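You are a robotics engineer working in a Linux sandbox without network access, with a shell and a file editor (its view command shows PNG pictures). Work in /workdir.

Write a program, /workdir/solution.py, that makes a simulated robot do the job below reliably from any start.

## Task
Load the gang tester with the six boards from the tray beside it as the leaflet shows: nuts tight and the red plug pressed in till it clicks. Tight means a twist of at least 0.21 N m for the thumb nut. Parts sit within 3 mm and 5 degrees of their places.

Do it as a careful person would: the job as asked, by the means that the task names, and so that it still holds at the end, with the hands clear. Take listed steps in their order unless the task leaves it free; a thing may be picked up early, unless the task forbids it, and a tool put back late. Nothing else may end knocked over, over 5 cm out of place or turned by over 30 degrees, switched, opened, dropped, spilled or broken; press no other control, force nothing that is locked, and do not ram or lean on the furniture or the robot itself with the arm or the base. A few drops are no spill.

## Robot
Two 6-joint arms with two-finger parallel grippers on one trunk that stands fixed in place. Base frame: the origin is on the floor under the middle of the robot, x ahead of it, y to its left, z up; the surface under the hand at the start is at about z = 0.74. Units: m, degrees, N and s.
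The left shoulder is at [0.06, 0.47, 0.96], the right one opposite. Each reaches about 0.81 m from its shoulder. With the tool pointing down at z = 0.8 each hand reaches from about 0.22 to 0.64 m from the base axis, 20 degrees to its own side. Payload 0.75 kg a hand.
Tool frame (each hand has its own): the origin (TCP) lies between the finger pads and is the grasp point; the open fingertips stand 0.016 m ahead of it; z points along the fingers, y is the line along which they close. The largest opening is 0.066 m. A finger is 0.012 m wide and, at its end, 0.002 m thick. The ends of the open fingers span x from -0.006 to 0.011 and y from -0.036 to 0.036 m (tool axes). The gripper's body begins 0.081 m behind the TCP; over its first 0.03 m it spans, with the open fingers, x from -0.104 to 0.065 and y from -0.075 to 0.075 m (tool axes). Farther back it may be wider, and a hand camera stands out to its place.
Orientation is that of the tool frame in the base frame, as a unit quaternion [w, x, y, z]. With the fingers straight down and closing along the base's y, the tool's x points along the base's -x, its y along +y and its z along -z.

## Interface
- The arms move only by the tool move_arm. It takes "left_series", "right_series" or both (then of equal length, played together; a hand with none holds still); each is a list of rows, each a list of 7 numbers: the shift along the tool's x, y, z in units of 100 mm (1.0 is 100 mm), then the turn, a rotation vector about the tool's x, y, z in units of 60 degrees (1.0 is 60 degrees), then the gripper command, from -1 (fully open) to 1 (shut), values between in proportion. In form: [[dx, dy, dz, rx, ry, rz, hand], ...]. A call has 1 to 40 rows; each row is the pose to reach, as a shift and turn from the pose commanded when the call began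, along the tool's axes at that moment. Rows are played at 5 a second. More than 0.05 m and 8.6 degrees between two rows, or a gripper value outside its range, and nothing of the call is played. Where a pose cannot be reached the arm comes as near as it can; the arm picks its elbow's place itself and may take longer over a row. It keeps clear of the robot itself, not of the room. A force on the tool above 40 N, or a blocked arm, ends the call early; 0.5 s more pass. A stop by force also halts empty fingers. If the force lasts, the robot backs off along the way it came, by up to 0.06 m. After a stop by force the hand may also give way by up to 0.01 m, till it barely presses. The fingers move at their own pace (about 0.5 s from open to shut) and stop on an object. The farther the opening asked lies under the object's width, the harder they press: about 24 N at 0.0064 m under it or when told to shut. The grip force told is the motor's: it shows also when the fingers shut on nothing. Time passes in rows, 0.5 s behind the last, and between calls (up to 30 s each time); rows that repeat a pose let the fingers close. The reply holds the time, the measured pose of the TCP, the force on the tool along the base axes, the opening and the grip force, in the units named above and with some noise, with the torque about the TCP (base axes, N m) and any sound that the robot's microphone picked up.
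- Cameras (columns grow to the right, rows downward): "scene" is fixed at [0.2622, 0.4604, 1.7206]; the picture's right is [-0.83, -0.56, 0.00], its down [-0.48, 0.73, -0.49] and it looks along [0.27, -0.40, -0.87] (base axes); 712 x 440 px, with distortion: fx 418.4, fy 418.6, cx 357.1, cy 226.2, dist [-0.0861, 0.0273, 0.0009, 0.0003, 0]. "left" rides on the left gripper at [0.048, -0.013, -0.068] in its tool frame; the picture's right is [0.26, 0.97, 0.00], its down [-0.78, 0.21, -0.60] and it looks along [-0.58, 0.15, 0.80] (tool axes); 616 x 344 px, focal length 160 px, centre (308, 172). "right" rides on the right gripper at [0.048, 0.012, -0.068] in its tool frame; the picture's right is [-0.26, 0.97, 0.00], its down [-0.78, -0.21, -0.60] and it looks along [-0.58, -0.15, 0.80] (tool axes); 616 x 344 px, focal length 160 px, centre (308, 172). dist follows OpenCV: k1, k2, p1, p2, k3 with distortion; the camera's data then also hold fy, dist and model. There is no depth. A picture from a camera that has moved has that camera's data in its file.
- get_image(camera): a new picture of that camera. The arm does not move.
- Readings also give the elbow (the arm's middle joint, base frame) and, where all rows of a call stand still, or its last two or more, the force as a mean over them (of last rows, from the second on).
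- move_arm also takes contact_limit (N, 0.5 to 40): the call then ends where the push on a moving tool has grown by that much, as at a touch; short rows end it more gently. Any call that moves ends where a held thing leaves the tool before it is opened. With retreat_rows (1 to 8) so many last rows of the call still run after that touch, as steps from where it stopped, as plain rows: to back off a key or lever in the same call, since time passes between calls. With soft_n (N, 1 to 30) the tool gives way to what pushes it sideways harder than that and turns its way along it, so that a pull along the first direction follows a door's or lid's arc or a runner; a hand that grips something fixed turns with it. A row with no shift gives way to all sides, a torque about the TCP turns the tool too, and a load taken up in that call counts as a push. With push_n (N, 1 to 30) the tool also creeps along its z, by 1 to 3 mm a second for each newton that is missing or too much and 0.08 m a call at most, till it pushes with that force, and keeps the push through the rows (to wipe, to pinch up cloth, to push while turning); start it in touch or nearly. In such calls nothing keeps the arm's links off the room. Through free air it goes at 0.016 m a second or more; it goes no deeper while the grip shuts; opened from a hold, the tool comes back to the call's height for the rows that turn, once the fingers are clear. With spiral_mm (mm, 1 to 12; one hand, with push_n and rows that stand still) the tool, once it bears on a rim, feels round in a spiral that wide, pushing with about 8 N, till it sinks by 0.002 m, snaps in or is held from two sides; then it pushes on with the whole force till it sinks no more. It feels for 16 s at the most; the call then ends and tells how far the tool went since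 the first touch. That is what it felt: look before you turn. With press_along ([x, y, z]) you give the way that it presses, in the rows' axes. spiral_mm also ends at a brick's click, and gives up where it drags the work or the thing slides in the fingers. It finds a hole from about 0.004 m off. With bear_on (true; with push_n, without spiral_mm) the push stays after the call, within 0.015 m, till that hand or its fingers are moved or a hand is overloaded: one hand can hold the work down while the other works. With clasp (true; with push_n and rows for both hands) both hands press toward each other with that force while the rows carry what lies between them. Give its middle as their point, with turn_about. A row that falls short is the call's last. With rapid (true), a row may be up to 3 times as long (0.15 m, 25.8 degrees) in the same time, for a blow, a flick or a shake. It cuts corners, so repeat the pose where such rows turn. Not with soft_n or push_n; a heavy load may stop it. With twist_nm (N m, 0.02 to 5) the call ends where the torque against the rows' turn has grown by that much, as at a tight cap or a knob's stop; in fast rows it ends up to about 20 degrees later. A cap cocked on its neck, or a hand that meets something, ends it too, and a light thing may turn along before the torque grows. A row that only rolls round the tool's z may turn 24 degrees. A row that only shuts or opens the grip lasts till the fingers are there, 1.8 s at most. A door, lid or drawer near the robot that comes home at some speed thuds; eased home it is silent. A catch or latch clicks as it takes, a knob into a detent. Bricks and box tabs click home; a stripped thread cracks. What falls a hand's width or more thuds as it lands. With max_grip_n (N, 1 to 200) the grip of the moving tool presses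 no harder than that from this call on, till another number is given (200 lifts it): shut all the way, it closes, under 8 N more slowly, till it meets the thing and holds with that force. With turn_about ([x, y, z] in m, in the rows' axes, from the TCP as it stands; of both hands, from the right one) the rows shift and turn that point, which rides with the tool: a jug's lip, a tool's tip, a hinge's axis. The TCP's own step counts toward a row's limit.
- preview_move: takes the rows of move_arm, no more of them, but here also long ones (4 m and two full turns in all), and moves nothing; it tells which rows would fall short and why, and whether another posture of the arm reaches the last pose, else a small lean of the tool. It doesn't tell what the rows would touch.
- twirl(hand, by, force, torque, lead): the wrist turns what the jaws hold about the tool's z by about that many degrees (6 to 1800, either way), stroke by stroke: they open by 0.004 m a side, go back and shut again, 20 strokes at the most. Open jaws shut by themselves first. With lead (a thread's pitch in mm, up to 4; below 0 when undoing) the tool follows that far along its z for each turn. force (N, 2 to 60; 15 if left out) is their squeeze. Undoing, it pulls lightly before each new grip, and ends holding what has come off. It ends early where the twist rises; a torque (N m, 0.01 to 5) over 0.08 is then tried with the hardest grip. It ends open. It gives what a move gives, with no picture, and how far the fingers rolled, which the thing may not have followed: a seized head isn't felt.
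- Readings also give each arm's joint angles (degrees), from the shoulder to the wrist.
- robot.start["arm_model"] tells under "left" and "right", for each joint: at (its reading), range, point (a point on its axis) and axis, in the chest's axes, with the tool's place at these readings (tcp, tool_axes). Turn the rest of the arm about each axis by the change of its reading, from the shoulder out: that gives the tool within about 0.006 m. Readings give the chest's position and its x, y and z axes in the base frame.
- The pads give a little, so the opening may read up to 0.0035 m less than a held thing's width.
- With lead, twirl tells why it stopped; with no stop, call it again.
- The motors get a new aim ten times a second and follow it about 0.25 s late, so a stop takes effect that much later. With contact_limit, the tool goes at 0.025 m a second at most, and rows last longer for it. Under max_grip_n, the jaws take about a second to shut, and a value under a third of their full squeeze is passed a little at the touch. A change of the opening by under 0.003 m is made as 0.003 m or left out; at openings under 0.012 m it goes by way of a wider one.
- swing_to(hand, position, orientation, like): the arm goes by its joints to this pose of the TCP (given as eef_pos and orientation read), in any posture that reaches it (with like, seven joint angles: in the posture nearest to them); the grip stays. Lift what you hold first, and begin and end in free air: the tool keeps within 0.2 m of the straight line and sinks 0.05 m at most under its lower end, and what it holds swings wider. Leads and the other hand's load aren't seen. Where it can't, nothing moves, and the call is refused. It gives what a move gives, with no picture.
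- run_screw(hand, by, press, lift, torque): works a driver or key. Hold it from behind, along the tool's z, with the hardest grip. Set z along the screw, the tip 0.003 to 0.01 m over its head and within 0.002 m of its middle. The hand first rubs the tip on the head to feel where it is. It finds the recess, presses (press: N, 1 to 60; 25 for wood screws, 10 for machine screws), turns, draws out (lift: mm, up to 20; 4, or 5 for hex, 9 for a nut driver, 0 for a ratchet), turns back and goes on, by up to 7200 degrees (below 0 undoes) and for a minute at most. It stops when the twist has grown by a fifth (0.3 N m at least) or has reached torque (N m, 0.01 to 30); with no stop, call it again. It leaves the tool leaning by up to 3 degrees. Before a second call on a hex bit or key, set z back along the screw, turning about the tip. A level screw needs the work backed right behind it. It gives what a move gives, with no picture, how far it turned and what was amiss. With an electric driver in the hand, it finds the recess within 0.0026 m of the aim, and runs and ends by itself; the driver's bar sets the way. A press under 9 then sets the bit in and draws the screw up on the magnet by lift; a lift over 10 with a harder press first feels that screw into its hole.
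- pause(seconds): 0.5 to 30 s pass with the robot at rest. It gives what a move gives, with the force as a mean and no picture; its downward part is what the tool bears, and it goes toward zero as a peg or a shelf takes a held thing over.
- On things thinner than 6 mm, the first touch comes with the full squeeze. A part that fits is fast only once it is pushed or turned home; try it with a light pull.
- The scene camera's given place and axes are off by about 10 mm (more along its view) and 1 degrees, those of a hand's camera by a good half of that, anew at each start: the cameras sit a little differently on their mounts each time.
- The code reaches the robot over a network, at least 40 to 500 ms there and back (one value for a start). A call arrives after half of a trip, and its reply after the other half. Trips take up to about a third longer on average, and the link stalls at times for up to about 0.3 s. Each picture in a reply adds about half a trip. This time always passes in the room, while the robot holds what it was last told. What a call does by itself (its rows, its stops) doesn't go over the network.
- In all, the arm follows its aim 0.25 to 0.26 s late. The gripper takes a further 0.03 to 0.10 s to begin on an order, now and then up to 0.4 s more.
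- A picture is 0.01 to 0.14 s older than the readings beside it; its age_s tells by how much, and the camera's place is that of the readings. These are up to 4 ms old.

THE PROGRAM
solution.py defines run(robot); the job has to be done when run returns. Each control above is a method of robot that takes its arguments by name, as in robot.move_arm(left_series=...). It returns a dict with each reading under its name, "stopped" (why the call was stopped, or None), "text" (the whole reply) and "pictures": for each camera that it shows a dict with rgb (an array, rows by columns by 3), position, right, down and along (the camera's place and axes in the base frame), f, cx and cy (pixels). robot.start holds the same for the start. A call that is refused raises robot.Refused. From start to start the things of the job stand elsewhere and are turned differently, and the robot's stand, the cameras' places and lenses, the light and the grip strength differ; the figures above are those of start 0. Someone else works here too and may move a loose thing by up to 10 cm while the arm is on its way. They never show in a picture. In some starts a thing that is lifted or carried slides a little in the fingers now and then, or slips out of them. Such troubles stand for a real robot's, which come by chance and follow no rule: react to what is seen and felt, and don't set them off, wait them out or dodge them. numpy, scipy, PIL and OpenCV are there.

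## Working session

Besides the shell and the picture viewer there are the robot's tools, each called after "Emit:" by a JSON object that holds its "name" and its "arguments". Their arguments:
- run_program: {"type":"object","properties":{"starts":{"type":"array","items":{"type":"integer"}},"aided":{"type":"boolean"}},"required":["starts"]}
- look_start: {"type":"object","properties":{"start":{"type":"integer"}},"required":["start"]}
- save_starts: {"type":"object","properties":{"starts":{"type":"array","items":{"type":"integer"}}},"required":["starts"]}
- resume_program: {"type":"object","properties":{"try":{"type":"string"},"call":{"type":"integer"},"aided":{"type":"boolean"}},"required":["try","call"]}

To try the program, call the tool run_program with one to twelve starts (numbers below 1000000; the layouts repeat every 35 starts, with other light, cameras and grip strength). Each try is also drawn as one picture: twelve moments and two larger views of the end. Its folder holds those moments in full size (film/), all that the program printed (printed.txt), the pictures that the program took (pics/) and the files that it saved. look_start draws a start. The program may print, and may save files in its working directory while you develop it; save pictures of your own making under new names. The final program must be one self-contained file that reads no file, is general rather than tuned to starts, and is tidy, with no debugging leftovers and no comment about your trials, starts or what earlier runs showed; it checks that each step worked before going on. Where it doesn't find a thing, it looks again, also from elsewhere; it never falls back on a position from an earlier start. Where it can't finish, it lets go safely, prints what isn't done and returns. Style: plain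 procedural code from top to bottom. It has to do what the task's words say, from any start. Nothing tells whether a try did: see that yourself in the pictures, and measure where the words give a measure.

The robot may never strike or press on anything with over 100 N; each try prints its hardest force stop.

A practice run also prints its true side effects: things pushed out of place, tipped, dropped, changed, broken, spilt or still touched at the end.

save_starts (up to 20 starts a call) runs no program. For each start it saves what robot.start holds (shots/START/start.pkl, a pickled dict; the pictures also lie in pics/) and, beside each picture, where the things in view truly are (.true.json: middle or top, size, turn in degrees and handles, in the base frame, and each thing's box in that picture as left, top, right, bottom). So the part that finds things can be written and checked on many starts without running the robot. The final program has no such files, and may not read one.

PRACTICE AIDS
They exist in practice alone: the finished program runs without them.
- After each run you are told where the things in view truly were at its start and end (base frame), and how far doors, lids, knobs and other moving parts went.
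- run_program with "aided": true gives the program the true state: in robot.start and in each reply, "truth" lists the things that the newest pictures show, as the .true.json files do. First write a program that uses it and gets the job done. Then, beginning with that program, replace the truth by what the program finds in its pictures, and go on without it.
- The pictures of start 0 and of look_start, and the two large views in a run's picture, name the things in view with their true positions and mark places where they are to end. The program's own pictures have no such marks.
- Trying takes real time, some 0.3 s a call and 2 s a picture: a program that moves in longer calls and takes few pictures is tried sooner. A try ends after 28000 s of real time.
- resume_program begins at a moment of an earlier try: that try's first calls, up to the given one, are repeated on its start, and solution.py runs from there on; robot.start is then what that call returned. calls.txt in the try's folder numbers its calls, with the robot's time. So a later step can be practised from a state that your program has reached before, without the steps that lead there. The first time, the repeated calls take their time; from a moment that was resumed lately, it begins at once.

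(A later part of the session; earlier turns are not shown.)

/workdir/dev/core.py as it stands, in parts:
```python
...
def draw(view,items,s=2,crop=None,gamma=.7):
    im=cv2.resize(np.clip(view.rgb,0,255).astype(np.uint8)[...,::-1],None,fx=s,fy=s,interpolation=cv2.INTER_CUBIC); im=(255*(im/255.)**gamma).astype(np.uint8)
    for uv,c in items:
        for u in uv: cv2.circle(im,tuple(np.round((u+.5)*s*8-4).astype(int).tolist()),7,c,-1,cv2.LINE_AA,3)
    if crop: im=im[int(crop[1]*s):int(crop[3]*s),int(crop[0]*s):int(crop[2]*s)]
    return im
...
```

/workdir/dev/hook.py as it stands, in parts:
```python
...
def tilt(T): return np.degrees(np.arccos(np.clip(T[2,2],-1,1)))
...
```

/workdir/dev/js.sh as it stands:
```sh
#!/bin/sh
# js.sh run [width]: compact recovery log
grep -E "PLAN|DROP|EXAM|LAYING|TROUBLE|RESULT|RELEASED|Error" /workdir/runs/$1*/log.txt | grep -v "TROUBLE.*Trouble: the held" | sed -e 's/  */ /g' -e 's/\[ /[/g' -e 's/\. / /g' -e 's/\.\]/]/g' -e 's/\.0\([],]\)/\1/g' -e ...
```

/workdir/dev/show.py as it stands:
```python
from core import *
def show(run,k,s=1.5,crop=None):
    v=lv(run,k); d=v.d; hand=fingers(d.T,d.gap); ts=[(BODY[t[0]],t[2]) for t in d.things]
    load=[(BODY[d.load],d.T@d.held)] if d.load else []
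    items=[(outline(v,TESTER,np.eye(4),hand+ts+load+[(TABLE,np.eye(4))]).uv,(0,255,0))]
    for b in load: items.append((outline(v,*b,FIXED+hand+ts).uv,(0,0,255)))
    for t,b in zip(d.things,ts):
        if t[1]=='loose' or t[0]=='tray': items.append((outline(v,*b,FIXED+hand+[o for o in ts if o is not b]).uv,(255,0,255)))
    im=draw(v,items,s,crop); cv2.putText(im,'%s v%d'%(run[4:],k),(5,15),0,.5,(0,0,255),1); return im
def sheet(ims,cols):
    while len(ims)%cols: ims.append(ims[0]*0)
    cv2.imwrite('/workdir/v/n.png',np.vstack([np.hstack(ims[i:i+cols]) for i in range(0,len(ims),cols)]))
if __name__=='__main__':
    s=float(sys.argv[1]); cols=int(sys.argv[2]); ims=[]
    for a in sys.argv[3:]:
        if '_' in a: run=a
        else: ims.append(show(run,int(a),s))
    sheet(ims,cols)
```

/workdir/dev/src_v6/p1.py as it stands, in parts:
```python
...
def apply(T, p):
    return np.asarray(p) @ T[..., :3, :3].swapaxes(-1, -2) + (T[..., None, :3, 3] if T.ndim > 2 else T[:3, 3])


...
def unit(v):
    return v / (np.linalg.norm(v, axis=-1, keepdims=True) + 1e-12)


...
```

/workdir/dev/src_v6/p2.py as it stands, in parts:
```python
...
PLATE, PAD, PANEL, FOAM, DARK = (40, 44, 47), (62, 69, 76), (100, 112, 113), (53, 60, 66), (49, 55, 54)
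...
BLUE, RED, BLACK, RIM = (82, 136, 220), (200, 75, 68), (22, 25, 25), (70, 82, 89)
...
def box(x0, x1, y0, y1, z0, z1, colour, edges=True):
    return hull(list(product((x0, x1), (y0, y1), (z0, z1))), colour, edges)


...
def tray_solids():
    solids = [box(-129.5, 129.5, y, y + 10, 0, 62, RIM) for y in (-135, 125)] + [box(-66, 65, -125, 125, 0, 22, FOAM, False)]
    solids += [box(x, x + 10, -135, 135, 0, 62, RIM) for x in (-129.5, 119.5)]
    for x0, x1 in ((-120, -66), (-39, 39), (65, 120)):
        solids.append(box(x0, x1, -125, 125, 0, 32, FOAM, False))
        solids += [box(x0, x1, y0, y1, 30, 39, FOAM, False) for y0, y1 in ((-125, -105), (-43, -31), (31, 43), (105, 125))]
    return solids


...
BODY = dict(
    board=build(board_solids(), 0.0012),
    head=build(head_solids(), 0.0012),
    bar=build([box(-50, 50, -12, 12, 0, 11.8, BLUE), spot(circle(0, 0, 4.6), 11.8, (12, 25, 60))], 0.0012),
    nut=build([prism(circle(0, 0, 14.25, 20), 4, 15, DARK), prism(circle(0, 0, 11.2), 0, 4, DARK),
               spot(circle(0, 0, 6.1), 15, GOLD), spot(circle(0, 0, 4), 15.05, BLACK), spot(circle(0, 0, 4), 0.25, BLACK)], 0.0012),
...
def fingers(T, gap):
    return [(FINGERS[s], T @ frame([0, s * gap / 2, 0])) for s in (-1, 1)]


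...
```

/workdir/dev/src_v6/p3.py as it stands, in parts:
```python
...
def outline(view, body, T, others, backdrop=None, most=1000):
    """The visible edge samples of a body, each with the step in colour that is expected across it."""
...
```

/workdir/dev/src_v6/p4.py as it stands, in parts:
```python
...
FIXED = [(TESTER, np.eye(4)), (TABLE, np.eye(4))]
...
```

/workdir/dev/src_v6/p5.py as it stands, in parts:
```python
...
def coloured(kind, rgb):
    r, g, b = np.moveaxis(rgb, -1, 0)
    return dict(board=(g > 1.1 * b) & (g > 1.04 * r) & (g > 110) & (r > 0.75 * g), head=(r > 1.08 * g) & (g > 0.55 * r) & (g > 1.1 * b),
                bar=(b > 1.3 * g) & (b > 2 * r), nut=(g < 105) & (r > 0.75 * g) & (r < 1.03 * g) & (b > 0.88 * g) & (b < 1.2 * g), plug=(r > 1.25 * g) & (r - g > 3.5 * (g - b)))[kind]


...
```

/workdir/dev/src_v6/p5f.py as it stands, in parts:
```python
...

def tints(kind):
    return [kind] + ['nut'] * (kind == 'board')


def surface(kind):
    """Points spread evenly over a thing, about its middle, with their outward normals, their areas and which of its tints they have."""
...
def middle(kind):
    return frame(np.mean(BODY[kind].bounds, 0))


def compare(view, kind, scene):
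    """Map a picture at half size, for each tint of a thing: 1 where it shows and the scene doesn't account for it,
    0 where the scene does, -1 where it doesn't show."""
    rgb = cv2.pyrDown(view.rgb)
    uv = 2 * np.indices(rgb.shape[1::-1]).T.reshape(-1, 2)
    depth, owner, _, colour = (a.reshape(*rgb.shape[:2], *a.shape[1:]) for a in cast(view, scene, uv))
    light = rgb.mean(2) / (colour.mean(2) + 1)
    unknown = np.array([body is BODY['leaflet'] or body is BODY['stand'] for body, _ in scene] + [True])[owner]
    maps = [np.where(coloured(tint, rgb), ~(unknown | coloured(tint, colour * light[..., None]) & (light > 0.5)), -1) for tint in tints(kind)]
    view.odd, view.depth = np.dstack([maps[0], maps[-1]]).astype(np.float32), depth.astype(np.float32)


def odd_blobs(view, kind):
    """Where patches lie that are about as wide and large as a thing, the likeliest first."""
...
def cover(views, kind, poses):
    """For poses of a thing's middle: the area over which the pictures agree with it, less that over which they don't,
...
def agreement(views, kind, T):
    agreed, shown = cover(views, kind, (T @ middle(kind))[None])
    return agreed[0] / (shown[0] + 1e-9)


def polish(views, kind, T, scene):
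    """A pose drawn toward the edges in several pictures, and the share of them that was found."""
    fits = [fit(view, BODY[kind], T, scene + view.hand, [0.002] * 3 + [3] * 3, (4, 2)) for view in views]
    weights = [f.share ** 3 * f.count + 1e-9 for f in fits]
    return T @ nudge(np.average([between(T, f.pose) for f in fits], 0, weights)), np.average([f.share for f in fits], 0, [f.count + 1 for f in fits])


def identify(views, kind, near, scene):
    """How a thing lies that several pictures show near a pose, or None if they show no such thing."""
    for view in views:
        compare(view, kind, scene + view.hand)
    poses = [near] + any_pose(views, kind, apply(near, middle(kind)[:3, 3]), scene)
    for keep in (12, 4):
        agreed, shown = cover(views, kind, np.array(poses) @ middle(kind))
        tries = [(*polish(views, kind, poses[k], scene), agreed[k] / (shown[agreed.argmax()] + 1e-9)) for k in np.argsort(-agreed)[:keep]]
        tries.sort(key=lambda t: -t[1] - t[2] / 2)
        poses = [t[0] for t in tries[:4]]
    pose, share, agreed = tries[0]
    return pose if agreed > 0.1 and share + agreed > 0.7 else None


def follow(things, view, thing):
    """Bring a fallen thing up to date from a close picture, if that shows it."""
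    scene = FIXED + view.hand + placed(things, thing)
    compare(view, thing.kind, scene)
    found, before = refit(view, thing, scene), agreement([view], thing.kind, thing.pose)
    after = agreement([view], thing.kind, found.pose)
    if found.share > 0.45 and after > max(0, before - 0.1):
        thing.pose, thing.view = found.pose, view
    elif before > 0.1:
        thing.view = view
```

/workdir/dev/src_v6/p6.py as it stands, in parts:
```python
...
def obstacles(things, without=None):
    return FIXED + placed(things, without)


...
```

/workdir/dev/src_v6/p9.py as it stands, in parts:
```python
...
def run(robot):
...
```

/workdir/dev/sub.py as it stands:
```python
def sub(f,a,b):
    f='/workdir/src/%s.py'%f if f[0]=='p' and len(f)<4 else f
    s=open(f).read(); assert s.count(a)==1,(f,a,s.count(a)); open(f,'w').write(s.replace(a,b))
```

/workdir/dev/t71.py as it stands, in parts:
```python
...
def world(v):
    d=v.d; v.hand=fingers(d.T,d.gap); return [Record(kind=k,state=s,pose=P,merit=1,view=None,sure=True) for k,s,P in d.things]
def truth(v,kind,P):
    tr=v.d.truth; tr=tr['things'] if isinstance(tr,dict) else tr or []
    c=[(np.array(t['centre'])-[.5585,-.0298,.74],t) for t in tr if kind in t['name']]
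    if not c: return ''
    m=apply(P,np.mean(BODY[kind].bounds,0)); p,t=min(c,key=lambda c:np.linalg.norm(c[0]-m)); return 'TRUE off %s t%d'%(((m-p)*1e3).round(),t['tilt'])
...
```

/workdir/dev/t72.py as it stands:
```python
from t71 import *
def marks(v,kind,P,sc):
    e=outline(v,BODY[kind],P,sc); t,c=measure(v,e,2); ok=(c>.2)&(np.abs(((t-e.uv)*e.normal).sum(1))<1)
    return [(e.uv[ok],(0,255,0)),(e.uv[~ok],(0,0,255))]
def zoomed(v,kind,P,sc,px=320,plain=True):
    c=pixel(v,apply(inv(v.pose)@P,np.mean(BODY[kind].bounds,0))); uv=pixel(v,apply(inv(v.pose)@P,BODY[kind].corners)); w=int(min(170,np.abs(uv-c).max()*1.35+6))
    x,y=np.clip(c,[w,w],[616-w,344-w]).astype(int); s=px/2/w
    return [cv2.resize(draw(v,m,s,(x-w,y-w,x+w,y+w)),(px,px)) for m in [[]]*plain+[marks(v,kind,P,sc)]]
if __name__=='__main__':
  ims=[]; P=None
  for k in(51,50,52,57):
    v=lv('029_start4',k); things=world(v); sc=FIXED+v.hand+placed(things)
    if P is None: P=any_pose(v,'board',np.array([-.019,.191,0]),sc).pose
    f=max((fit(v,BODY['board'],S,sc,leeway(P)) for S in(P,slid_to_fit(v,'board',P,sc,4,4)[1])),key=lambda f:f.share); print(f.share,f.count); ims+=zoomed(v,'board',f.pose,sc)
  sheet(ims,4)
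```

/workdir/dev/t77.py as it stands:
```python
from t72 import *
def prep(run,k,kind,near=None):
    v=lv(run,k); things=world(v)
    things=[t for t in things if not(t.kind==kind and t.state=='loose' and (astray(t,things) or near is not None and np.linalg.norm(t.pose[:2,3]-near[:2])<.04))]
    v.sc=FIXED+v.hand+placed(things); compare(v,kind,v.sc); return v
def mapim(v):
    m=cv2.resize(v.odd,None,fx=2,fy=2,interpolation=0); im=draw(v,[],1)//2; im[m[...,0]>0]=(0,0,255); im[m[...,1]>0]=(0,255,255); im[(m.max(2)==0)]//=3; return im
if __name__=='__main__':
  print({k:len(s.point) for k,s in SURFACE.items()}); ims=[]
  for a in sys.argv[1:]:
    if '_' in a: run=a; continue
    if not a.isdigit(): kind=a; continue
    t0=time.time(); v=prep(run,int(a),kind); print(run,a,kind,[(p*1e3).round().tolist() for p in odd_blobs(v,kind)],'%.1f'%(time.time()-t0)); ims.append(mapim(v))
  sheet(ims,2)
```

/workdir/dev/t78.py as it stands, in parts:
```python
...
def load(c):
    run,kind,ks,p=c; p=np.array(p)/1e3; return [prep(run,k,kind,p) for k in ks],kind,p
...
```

```bash
cd /workdir; for s in 0 7 5 8; do echo == $s; sh dev/js.sh 032_start$s 135 | head -48; done
```

```text
== 0
0 RESULT todo [board 7]
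69 PLAN board l c2.5 p-6 from [-92 356 38 -3] to [-210 30 4 -90]
139 DROP 1 board at [-82 240 141] tilt 44
178 EXAM v7 board [-48 251 41] apart [64 71 81] array[-36. 264. 57] tilt 24 0.90 0.34 TRUE [-36.5 262.8 57 ] y-78 t24
178 PLAN board l c3.0 p-6 from [-36 263 55 10] to [-210 30 4 0]
251 DROP 2 board at [-138 67 138] tilt 53
298 EXAM v14 board [-147 217 40] apart [65 73 128] None TRUE far
333 EXAM v17 board [-92 399 25] apart [49 56 105] None TRUE [-89.5 427.8 37 ] y-93 t0
400 EXAM v22 board [-201 52 8] apart [59 64 99] array[-203. 57. 6] tilt 175 0.72 0.56 TRUE [-203.5 58.8 5 ] y-176 t174
400 PLAN board RIGHT l c20.9 from [-203 57 8] tilt 175 hand 46 camup 0.7 w56
427 LAYING [-210 30 38] tilt 64 hand 65
494 PLAN board r c3.1 p3 flip from [-212 41 4 94] to [-210 30 4 -90]
560 DROP 3 board at [-214 34 83] tilt 13
563 PLAN board l c3.3 p-6 from [-217 32 3 -125] to [-210 110 4 60]
634 DROP 4 board at [-218 74 106] tilt 35
637 PLAN board l c2.0 p-9 from [-237 85 4 -29] to [-66 82 56 180]
682 DROP 5 board at [-186 78 160] tilt 10
684 PLAN board r c3.2 p-18 from [-192 76 3 -81] to [-66 0 56 180]
751 DROP 6 board at [-152 61 161] tilt 59
804 EXAM v50 board [-213 127 5] apart [52 62 54] array[-225. 122. 6] tilt 174 0.70 0.40 TRUE [-224.5 121.8 5 ] y-26 t174
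804 PLAN board RIGHT l c21.0 from [-225 122 8] tilt 174 hand 46 camup 0.7 w56
836 LAYING [-250 30 37] tilt 60 hand 68
901 PLAN board l c2.1 p-9 from [-243 43 4 63] to [-66 82 56 180]
947 DROP 7 board at [-102 70 179] tilt 30
986 EXAM v65 board [-158 267 39] apart [82 65 107] None TRUE far
1055 EXAM v70 board [32 211 46] apart [48 68 51] None TRUE far
1140 EXAM v75 board [-158 366 44] apart [66 57 115] None TRUE far
1169 EXAM v78 board [71 464 49] apart [68 72 83] None TRUE far
1272 EXAM v84 board [-123 358 37] apart [65 72 126] None TRUE far
== 7
0 RESULT todo [plug 7]
70 PLAN plug r c1.0 p-3 from [-166 -387 -1 12] to [-60 -149 46 0]
139 DROP 1 plug at [-82 -312 134] tilt 43
207 EXAM v8 plug [-153 -236 -1] apart [63 70 102] array[-157. -236. 12] tilt 87 0.82 0.88
207 PLAN plug RIGHT r c8.5 from [-164 -220 11] tilt 87 hand 39 camup 0.6 w30
250 LAYING [-210 30 0] tilt 0 hand 48
266 RELEASED plug 0.75/138 [1.6 0.8 0.2 -1.2 0.7 2.3] up 0.5 
293 EXAM v18 plug [-208 32 -0] apart [55 56 92] array[-208. 33. 18] tilt 0 0.97 0.87
293 PLAN plug r c1.0 p-3 from [-208 33 1 -1] to [-60 -149 46 0]
329 ! a plug is not where it was
380 EXAM v24 plug [-207 33 -0] apart [47 55 64] array[-207. 33. 18] tilt 0 0.91 0.91
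380 PLAN plug r c1.0 p-3 from [-207 33 1 1] to [-60 -149 46 0]
425 DROP 2 plug at [-151 5 132] tilt 33
507 EXAM v33 plug [-224 94 -0] apart [40 62 70] array[-229. 96. 12] tilt 89 0.92 0.89
507 PLAN plug RIGHT r c8.5 from [-236 111 12] tilt 89 hand 41 camup 0.7 w30
525 ! no room to take a plug
560 EXAM v38 plug [-235 109 11] apart [47 59 89] array[-228. 95. 9] tilt 88 0.86 0.84
560 PLAN plug RIGHT r c9.2 from [-235 110 9] tilt 88 hand 34 camup 0.6 w30
590 LAYING [-250 30 0] tilt 0 hand 54
607 RELEASED plug 0.99/135 [0.6 -1 -4.1 0.5 -0 0.1] up -4.0 
634 EXAM v48 plug [-249 28 -4] apart [43 59 50] array[-250. 34. 12] tilt 91 0.65 0.70
634 PLAN plug RIGHT l c11.6 from [-267 34 13] tilt 91 hand 25 camup 0.4 w21
660 ! a plug is not where it was
705 EXAM v53 plug [-247 33 3] apart [46 59 51] array[-248. 33. 17] tilt 1 0.99 0.78
705 PLAN plug r c1.0 p-3 from [-248 33 -0 -179] to [-60 -149 46 0]
729 ! a plug is not where it was
758 EXAM v58 plug [-245 32 -2] apart [43 59 50] array[-250. 35. 11] tilt 92 0.74 0.64
758 PLAN plug RIGHT l c12.1 from [-267 34 12] tilt 92 hand 23 camup 0.4 w21
785 ! a plug is not where it was
827 EXAM v63 plug [-248 32 4] apart [45 57 50] array[-248. 33. 18] tilt 0 0.98 0.81
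827 PLAN plug r c1.0 p-3 from [-248 33 1 -179] to [-60 -149 46 0]
854 ! a plug is not where it was
886 EXAM v69 plug [-245 32 -1] apart [40 59 94] array[-246. 33. 16] tilt 2 0.77 0.71
886 PLAN plug r c1.0 p-3 from [-246 32 -1 1] to [-60 -149 46 0]
916 ! a plug is not where it was
922 RESULT juggle plug 2 stuck
== 5
0 RESULT todo [head 7]
76 PLAN head r c1.8 p21 flip from [-44 -300 0 1] to [33 -82 58 0]
143 ! stopped in row 5 right hand: the held thing left the tool; the commanded pose is now the measured one
146 PLAN head r c2.6 p-30 from [-102 -382 -2 21] to [-33 0 58 180]
207 DROP 2 head at [-20 -176 167] tilt 51
270 EXAM v11 head [-26 -179 4] apart [50 52 54] array[-24. -187. 39] tilt 58 0.85 0.85 TRUE [-24.5 -189.2 37 ] y4 t58
270 PLAN head RIGHT r c0.6 from [-25 -177 32] tilt 58 hand 46 camup 0.7 w44
317 LAYING [-210 30 -0] tilt 0 hand 12
340 RELEASED head 0.89/588 [-0.1 -0.5 0.5 -0.1 -0.3 -0 ] up 0.7 TRUE [-211.5 29.8 11 ] y-90 t0
340 PLAN head r c2.6 p-30 from [-22 -389 2 -1] to [-33 0 58 180]
386 DROP 3 head at [17 -216 160] tilt 17
433 EXAM v25 head [14 -212 -3] apart [41 66 73] array[14. -214. 20] tilt 146 0.54 0.73 TRUE [14.5 -214.2 22 ] y19 t35
433 PLAN head RIGHT r c21.3 from [20 -211 30] tilt 146 hand 35 camup -0.6 w50
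475 LAYING [-250 110 19] tilt 60 hand 51
494 PLAN head r c4.7 p39 flip from [-28 -236 0 9] to [33 0 58 0]
549 DROP 4 head at [25 -159 162] tilt 32
552 PLAN head r c1.3 p-9 from [-206 -181 1 32] to [-33 -82 58 180]
612 DROP 5 head at [-162 -155 194] tilt 52
668 EXAM v42 head [-231 64 3] apart [41 60 72] None TRUE [-248.5 94.8 11 ] y90 t180
694 PLAN head r c2.0 p6 flip from [-210 29 1 -1] to [-250 -50 0 -120]
747 DROP 6 head at [-238 -16 88] tilt 39
750 PLAN head r c2.1 p-30 from [-296 -198 -0 55] to [-33 0 58 180]
798 DROP 7 head at [-106 -43 162] tilt 41
861 EXAM v55 head [-361 -35 0] apart [16 53 50] None TRUE [-360.5 -35.2 11 ] y156 t0
879 PLAN head r c1.8 p-30 from [-273 14 2 -61] to [-33 0 58 180]
879 RESULT juggle head 7 ok
== 8
0 RESULT todo [nut 7]
70 PLAN nut r c2.2 p-30 from [92 -475 -1 107] to [0 0 96 -160]
128 DROP 1 nut at [111 -332 169] tilt 36
216 EXAM v9 nut [-112 210 50] apart [64 76 109] array[-62. 242. 47] tilt 87 0.44 0.78 TRUE far
216 PLAN nut RIGHT l c17.5 from [-63 249 47] tilt 87 hand 9 camup 0.2 w28
244 ! a nut is not where it was
269 EXAM v15 nut [46 250 24] apart [40 71 35] array[43. 246. 45] tilt 86 0.23 0.50 TRUE far
269 PLAN nut DRAG l c1.3 from [43 253 45] by [17 10 0]
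320 RESULT drag
355 EXAM v21 nut [59 267 45] apart [68 75 87] None TRUE far
382 EXAM v24 nut [47 229 25] apart [39 64 55] None TRUE far
404 EXAM v27 nut [35 459 23] apart [42 71 40] array[35. 456. 41] tilt 89 0.40 0.46 TRUE far
404 PLAN nut DRAG l c0.8 from [34 449 41] by [-17 -10 0]
436 ! a nut is not where it was
488 EXAM v33 nut [-55 221 33] apart [74 64 82] None TRUE far
516 EXAM v36 nut [70 228 39] apart [45 75 41] array[45. 231. 46] tilt 101 0.44 0.42 TRUE far
516 PLAN nut DRAG l c0.8 from [44 239 48] by [19 5 0]
544 RESULT drag
579 EXAM v42 nut [63 243 46] apart [72 76 87] None TRUE far
613 EXAM v45 nut [-33 345 42] apart [67 75 81] None TRUE far
645 EXAM v48 nut [51 208 24] apart [44 72 55] array[53. 206. 42] tilt 90 0.42 0.39 TRUE far
645 PLAN nut DRAG l c1.7 from [53 213 42] by [-17 10 0]
678 RESULT drag
711 EXAM v54 nut [35 228 42] apart [68 76 86] array[49. 198. 40] tilt 97 0.29 0.44 TRUE far
711 PLAN nut DRAG l c2.1 from [50 205 41] by [19 5 0]
746 RESULT drag
774 EXAM v60 nut [69 210 41] apart [62 64 83] None TRUE far
800 EXAM v63 nut [45 421 27] apart [42 70 39] None TRUE far
829 EXAM v66 nut [-59 422 28] apart [53 74 77] None TRUE far
887 EXAM v70 nut [77 420 39] apart [40 76 54] array[47. 419. 47] tilt 90 0.37 0.40 TRUE far
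887 PLAN nut RIGHT l c25.8 from [47 411 47] tilt 90 hand 46 camup -0.7 w28
912 ! the fingers missed a nut
915 RESULT juggle nut 1 stuck
```

```bash
cd /workdir; grep -E "blobs|DROP|SURVEY|update" runs/032_start8/log.txt | sed -n 11,22p | cut -c1-200; echo; grep -E "follow" runs/032_start7/log.txt | head -12| cut -c1-150; echo; grep -A70 "DROP 7" runs/032_start0/log.txt | grep -E "blobs|look|update" | cut -c1-200 | sed 's/\.0//g' | head -24; cd dev; python show.py 1 2 032_start8 5 6 032_start0 62 66 032_start5 40 53
```

```text
 105.3   update board6 head6 bar3 nut3 plug1  new [] gone [] cpu 4.4
 128.2 DROP 1 nut at [ 111. -332.  169.] tilt 36
 130.7 SURVEY
 130.7   update board6 head6 bar3 nut2 plug1  new [] gone [] cpu 18.7
 130.7   blobs nut []
 158.2   update board6 head6 bar3 nut2 plug1  new [] gone [] cpu 12.8
 158.2   blobs nut []
 176.1   update board6 head6 bar3 nut2 plug1  new [] gone [] cpu 10.6
 176.1   blobs nut [[-112.0, 210.0, 57.0]]
 238.4   update board6 head6 bar3 nut3 plug1  new [] gone [] cpu 4.1
 249.0 SURVEY
 249.0   update board6 head6 bar3 nut2 plug1  new [] gone [] cpu 3.9

 233.0   follow v9 True [ 0.1 -1.2  1.2 -0.1  0.1  0. ] 0.89
 242.8   follow v10 True [ 0.2 -0.1 -0.2 -0.1  0.1  0.3] 0.86
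 315.9   follow v19 True [ 0.7  0.  -0.8  0.1  0.   1.2] 0.91
 329.6   follow v20 False [0. 0. 0. 0. 0. 0.] -0.03
 397.1   follow v25 True [-0.4  0.4 -0.1  0.  -0.2 -1. ] 0.92
 406.6   follow v26 True [ 0.5 -0.6 -1.4  0.2  0.   1.1] 0.94
 525.9   follow v34 True [ 0.8 -2.2 -0.6 -0.   0.  -0.1] 0.88
 578.7   follow v39 True [-0.1 -1.2 -2.5  0.  -0.  -0.9] 0.94
 583.0   follow v40 True [-0.3 -0.   0.3 -0.1  0.   0.3] 0.95
 660.7   follow v49 False [0. 0. 0. 0. 0. 0.] -0.66
 729.5   follow v54 False [0. 0. 0. 0. 0. 0.] -0.06
 785.2   follow v59 False [0. 0. 0. 0. 0. 0.] -0.28

 949.9   look 62 call 278 True [-0.7  0.5 -2.2]
 949.9   update board5 head6 bar5 nut3 plug1  new [] gone [] cpu 13
 949.9   blobs board [[-158, 267, 41]]
 971   look 63 call 281 False [0. 0. 0.]
 977.1   look 64 call 284 False [0. 0. 0.]
 986.6   look 65 call 287 True [-0.5 -0.8  0.3]
1009.5   look 66 call 290 True [ 1.3 -0.4  1.2]
1009.5   update board5 head6 bar5 nut3 plug1  new [] gone [] cpu 15.9
1009.5   blobs board []
1030.1   look 67 call 293 True [-0.1  0.3 -0.2]
1030.1   update board5 head6 bar5 nut3 plug1  new [] gone [] cpu 5.8
1030.1   blobs board [[32, 211, 48]]
1041.8   look 68 call 296 True [ 0.4 -0.2  0.4]
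1049.4   look 69 call 299 True [0.7 1.4 1. ]
1055   look 70 call 302 True [ 0.7 -0.2  0.7]
1070.8   look 71 call 305 True [-0.4 -0.2 -0.8]
1070.8   update board5 head6 bar5 nut3 plug1  new [] gone [] cpu 20.9
1070.8   blobs board []
1099.6   look 72 call 308 True [ 0.   0.2 -0.2]
1099.6   update board5 head6 bar5 nut3 plug1  new [] gone [] cpu 17.9
1099.6   blobs board [[-158, 366, 46], [71, 464, 51], [-103, 239, 33]]
1122.8   look 73 call 311 True [-0.6  0.  -0.3]
1131   look 74 call 314 False [0. 0. 0.]
1140.1   look 75 call 317 False [0. 0. 0.]
```

View /workdir/v/n.png

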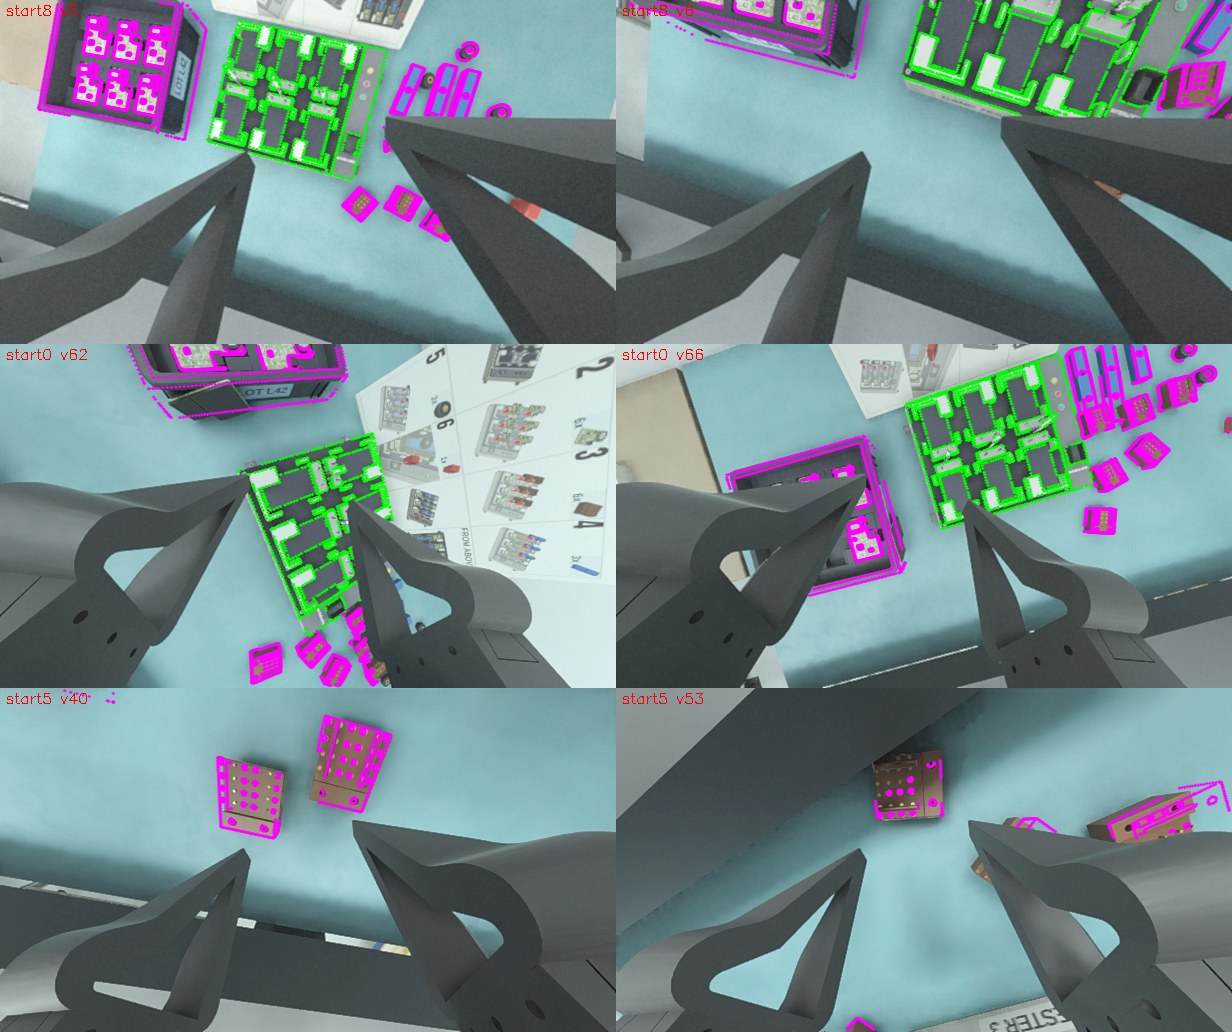

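```bash
cd /workdir/dev; cat > t85.py <<'E'
from t78 import *
ims=[]
for run,k in(('032_start0',12),('032_start0',14),('032_start0',69),('032_start0',74),('032_start8',8),('032_start8',14)):
    v=lv(run,k); T=[P for kk,s,P in v.d.things if kk=='tray'][0]; hand=fingers(v.d.T,v.d.gap)
    im=draw(v,[(outline(v,BODY['tray'],T,FIXED+hand).uv[::2],(255,0,255))],1.3,None,.5); ims.append(im[:330])
sheet(ims,2)
E
python t85.py; grep -E "new \[\(" ../runs/032_start*/log.txt | sed 's/\.0//g' | cut -c9-190 | grep -v "^032_start.*:   *[0-6][0-9]\.[0-9] " | head -30
```

```text
032_start0/log.txt: 494.4   update board6 head6 bar4 nut3 plug1  new [('board', [-212, 41, 4, 94])] gone [] cpu 10.9
032_start0/log.txt: 563.2   update board6 head6 bar4 nut3 plug1  new [('board', [-217, 32, 3, -125])] gone [] cpu 21.1
032_start0/log.txt: 637   update board6 head6 bar4 nut3 plug1  new [('board', [-237, 85, 4, -29])] gone [] cpu 7.8
032_start0/log.txt: 684.4   update board6 head6 bar5 nut3 plug1  new [('board', [-192, 76, 3, -81]), ('bar', [32, -291, 0, 174])] gone [] cpu 25
032_start0/log.txt: 901.2   update board6 head6 bar5 nut3 plug1  new [('board', [-243, 43, 4, 63])] gone [] cpu 6.6
032_start5/log.txt: 146.1   update board6 head6 bar3 nut3 plug1  new [('head', [-133, -226, -1, -154])] gone [] cpu 15.7
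032_start5/log.txt: 211.2   update board7 head5 bar3 nut3 plug1  new [('board', [146, 474, 38, 18])] gone [] cpu 29.2
032_start5/log.txt: 494.2   update board7 head6 bar3 nut3 plug1  new [('head', [-248, 94, 4, -0])] gone [] cpu 7.3
032_start5/log.txt: 552.6   update board7 head6 bar3 nut4 plug1  new [('head', [5, -292, 1, -145]), ('nut', [38, -318, -0, -1])] gone [] cpu 12.9
032_start5/log.txt: 694.6   update board6 head6 bar3 nut4 plug1  new [('head', [-296, -198, -0, 55])] gone ['board'] cpu 14.3
032_start5/log.txt: 750.9   update board6 head6 bar3 nut4 plug1  new [('head', [-273, 13, 0, -61])] gone [] cpu 9.9
032_start5/log.txt: 822.5   update board6 head6 bar3 nut4 plug1  new [('head', [-361, -35, 0, -114])] gone [] cpu 11.8
032_start5/log.txt: 879.2   update board6 head6 bar3 nut4 plug1  new [('head', [-361, -35, 0, -114])] gone [] cpu 23.3
032_start7/log.txt: 164.1   update board6 head6 bar3 nut3 plug1  new [('plug', [-153, -236, -1, 24])] gone [] cpu 18.2
032_start7/log.txt: 315.9   update board6 head6 bar3 nut3 plug1  new [('head', [-208, -295, 0, 3])] gone [] cpu 10.1
032_start7/log.txt: 477.5   update board6 head6 bar3 nut3 plug1  new [('plug', [-224, 94, -0, 122])] gone [] cpu 12
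032_start7/log.txt: 660.7   update board6 head6 bar3 nut3 plug2  new [('plug', [-248, 32, 1, -0])] gone [] cpu 5.7
032_start7/log.txt: 729.5   update board6 head6 bar3 nut3 plug2  new [('plug', [-245, 31, -1, 1])] gone [] cpu 2.1
032_start7/log.txt: 785.2   update board6 head6 bar3 nut3 plug2  new [('plug', [-249, 32, 2, -1])] gone [] cpu 6.3
032_start7/log.txt: 906.9   update board6 head6 bar3 nut3 plug1  new [('head', [-208, -296, -1, 3])] gone [] cpu 5.8
032_start8/log.txt: 844.8   update board6 head6 bar4 nut2 plug1  new [('bar', [95, -303, -1, -2])] gone [] cpu 22.4
```

View /workdir/v/n.png

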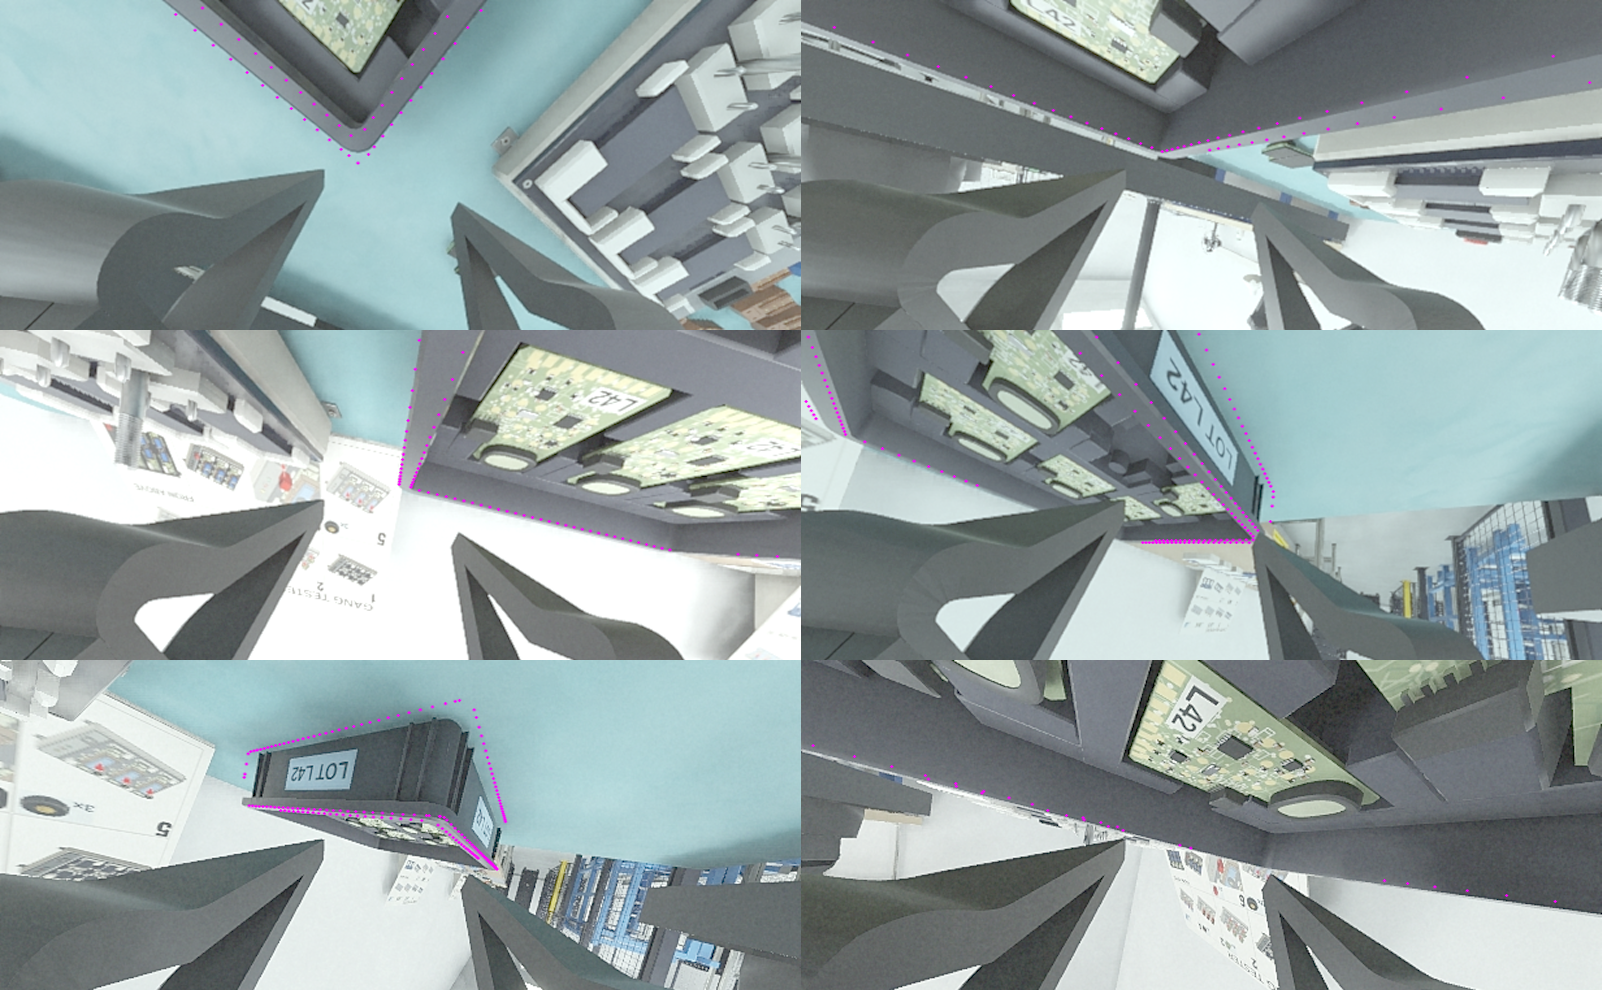

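```bash
cd /workdir/dev; python - <<'E'
from sub import sub
sub('p5f','''    """Map a picture at half size, for each tint of a thing: 1 where it shows and the scene doesn't account for it,
    0 where the scene does, -1 where it doesn't show."""''','''    """Map a picture at half size, for each tint of a thing: 1 where it shows and the scene doesn't account for it,
    -1 where the scene shows instead, 0 where there is no telling."""''')
sub('p5f','''    maps = [np.where(coloured(tint, rgb), ~(unknown | coloured(tint, colour * light[..., None]) & (light > 0.5)), -1) for tint in tints(kind)]
    view.odd, view.depth = np.dstack([maps[0], maps[-1]]).astype(np.float32), depth.astype(np.float32)
''','''    bare, maps = unknown | (np.linalg.norm(unit(rgb) - unit(colour), axis=2) < 0.11), []
    for tint in (kind, 'nut' if kind == 'board' else kind):
        expected = unknown | coloured(tint, colour) | coloured(tint, colour * light[..., None]) & (light > 0.5)
        maps.append(np.where(coloured(tint, rgb), ~expected, -1.0 * bare))
    view.odd, view.depth = np.dstack(maps).astype(np.float32), depth.astype(np.float32)
''')
sub('p5f','''def tints(kind):
    return [kind] + ['nut'] * (kind == 'board')


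''','')
sub('p5f','''    for keep in (12, 4):
        agreed, shown = cover(views, kind, np.array(poses) @ middle(kind))
        tries = [(*polish(views, kind, poses[k], scene), agreed[k] / (shown[agreed.argmax()] + 1e-9)) for k in np.argsort(-agreed)[:keep]]
        tries.sort(key=lambda t: -t[1] - t[2] / 2)
        poses = [t[0] for t in tries[:4]]
    pose, share, agreed = tries[0]
    return pose if agreed > 0.1 and share + agreed > 0.7 else None
''','''    for keep in (5, 2, 1):
        tries = [polish(views, kind, T, scene) for T in poses]
        agreed, shown = cover(views, kind, np.array([T for T, _ in tries]) @ middle(kind))
        merit = [share for _, share in tries] + agreed / (shown[agreed.argmax()] + 1e-9) / 2
        poses = [tries[k][0] for k in np.argsort(-merit)[:keep]]
    return poses[0] if merit.max() > 0.75 and agreed[merit.argmax()] > 0 else None
''')
sub('p5f','''    if found.share > 0.45 and after > max(0, before - 0.1):''','''    if found.share > 0.7 or found.share > 0.45 and after > max(0, before - 0.1):''')
sub('p2','''    solids = [box(-129.5, 129.5, y, y + 10, 0, 62, RIM) for y in (-135, 125)] + [box(-66, 65, -125, 125, 0, 22, FOAM, False)]
    solids += [box(x, x + 10, -135, 135, 0, 62, RIM) for x in (-129.5, 119.5)]
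''','''    solids = [box(-66, 65, -125, 125, 0, 22, FOAM, False)]
    for width, low, colour in ((4, 0, FOAM), (10, 55, RIM)):
        solids += [box(-119.5 - width, 119.5 + width, s * 125, s * (125 + width), low, 62, colour) for s in (-1, 1)]
        solids += [box(s * 119.5, s * (119.5 + width), -125 - width, 125 + width, low, 62, colour) for s in (-1, 1)]
''')
E
cat > t86.py <<'E'
from t72 import *
from t77 import mapim
def exam(run,k):
    a,b,kind,near,P=pickle.load(open(glob.glob(f'/workdir/runs/{run}*/exam_{k}.pkl')[0],'rb')); views=[lv(run,i) for i in range(a,b+1)]
    for v in views: th=world(v)
    th=[t for t in th if not np.allclose(t.pose,near)]; return views,kind,near,obstacles(th)
def allex(run): return [(d.split('/')[-2],int(d.split('_')[-1][:-4])) for d in sorted(glob.glob(f'/workdir/runs/{run}*/exam_*.pkl'),key=lambda d:(d.split('/')[-2],int(d.split('_')[-1][:-4])))]
def report(run,k,ims=None):
    views,kind,near,sc=exam(run,k); t0=time.time(); P=identify(views,kind,near,sc)
    print(run[4:],k,kind,'%.0fs'%(time.time()-t0),'None' if P is None else 'tilt %.0f %s %.2f %.2f %s'%(tilt(P),(apply(P,middle(kind)[:3,3])*1e3).round(),polish(views,kind,P,sc)[1],agreement(views,kind,P),truth(views[1],kind,P)),flush=True)
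    if ims is not None:
        for v in views: ims+=zoomed(v,kind,near if P is None else P,sc+v.hand,200)
if __name__=='__main__':
    ims=[]
    for a in sys.argv[1:]:
        if not a.isdigit() or a[0]=='0': run=a
        else: report(run,int(a),ims)
    sheet(ims,6)
E
cat > t87.py <<'E'
from t86 import *
import multiprocessing as mp
cv2.setNumThreads(1)
def go(x): report(*x)
with mp.Pool(2) as p: p.map(go,[x for r in sys.argv[1:] for x in allex(r)],1)
E
export OMP_NUM_THREADS=1 OPENBLAS_NUM_THREADS=1; time python t87.py 032 | sort -k1,1 -k2,2n
```

```text
start0 7 board 17s tilt 24 [-36. 264.  57.] 0.87 0.42 TRUE off [ 0.  1. -0.] t24
start0 14 board 10s None
start0 17 board 11s None
start0 22 board 10s tilt 175 [-203.   59.    5.] 0.71 0.74 TRUE off [1. 0. 0.] t174
start0 50 board 10s tilt 174 [-225.  122.    6.] 0.68 0.62 TRUE off [-1. -0.  1.] t174
start0 65 board 16s None
start0 70 board 11s None
start0 75 board 12s None
start0 78 board 14s None
start0 84 board 15s None
start5 11 head 27s tilt 58 [ -24. -187.   39.] 0.85 0.89 TRUE off [0. 2. 2.] t58
start5 25 head 15s tilt 35 [  15. -213.   22.] 0.62 0.78 TRUE off [ 0.  1. -0.] t35
start5 42 head 22s None
start5 55 head 13s None
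start7 8 plug 11s tilt 87 [-157. -236.   12.] 0.83 0.91 
start7 18 plug 12s tilt 1 [-208.   34.   17.] 0.95 0.93 
start7 24 plug 12s tilt 0 [-207.   33.   18.] 0.91 0.95 
start7 33 plug 10s tilt 89 [-229.   96.   12.] 0.94 0.93 
start7 38 plug 15s tilt 88 [-228.   95.    9.] 0.86 0.90 
start7 48 plug 10s tilt 1 [-248.   30.   13.] 0.92 0.79 
start7 53 plug 14s tilt 0 [-248.   33.   17.] 1.00 0.90 
start7 58 plug 10s tilt 1 [-248.   30.   14.] 0.99 0.79 
start7 63 plug 10s tilt 0 [-248.   33.   18.] 0.98 0.88 
start7 69 plug 11s tilt 2 [-246.   33.   16.] 0.78 0.79 
start8 9 nut 6s None
start8 15 nut 6s None
start8 21 nut 7s None
start8 24 nut 5s None
start8 27 nut 6s None
start8 33 nut 6s None
start8 36 nut 5s None
start8 42 nut 6s None
start8 45 nut 7s None
start8 48 nut 5s None
start8 54 nut 6s None
start8 60 nut 5s None
start8 63 nut 6s None
start8 66 nut 5s None
start8 70 nut 5s None
real	3m27.267s
user	6m34.328s
sys	0m4.486s
```

```bash
cd /workdir/dev; export OMP_NUM_THREADS=1; cat > t88.py <<'E'
from t86 import *
ims=[]
views,kind,near,sc=exam('032_start5',42); print(apply(near,middle(kind)[:3,3]),[(b is BODY['head'],T[:3,3].round(3)) for b,T in sc if np.linalg.norm(T[:3,3]-near[:3,3])<.08])
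for v in views[:2]: compare(v,kind,sc+v.hand); ims.append(mapim(v))
for run,k,kind in(('032_start8',4,'nut'),('032_start8',5,'nut'),('032_start0',62,'board'),('032_start0',72,'board')):
    v=lv(run,k); th=world(v); compare(v,kind,obstacles(th)+v.hand); ims.append(mapim(v)); print(run,k,[(p*1e3).round().tolist() for p in odd_blobs(v,kind)])
sheet(ims,2)
E
python t88.py; grep -B3 -A12 "EXAM v42" ../runs/032_start5/log.txt | cut -c1-150 | head -8;  grep -E "blobs" ../runs/032_start5/log.txt
```

```text
[-0.23  0.06  0.02] [(True, array([-0.21,  0.03,  0.  ])), (True, array([-0.25,  0.09,  0.  ]))]
032_start8 4 []
032_start8 5 []
032_start0 62 [[-102.0, 217.0, 9.0]]
032_start0 72 []
 659.8   look 41 call 185 False [0. 0. 0.]
 668.0   travel r [-236.   64.   85.] err [-1.1 -0.3 -0.3 -0.1  0.2 -0. ] q [ 70.  48.  63. -27.  66.  84.] cpu 0.4
 668.0   look 42 call 188 True [ 0.6  1.3 -1.7]
 668.0 EXAM v42 head [-231.   64.    3.] apart [41, 60, 72] None TRUE [-248.5   94.8   11. ] y90 t180 cpu 16.8
 694.6   travel r [ -75. -111.  278.] err [-0.2 -0.3  1.  -0.2 -0.1  0.1] q [  44.   14.   89.  -27.   46. -146.] cpu 0.3
 694.6   look 43 call 191 True [-0.7 -0.6 -0.2]
 694.6   update board6 head6 bar3 nut4 plug1  new [('head', [-296.0, -198.0, -0.0, 55.0])] gone ['board'] cpu 14.3
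 694.6 PLAN head r c2.0 p6 flip from [-210.   29.    1.   -1.] to [-250.  -50.    0. -120.] call 191 cpu 3.0
 211.2   blobs head [[-26.0, -179.0, 15.0]]
 389.4   blobs head [[14.0, -212.0, 9.0]]
 615.2   blobs head [[-231.0, 64.0, 15.0]]
 801.3   blobs head []
 861.5   blobs head []
```

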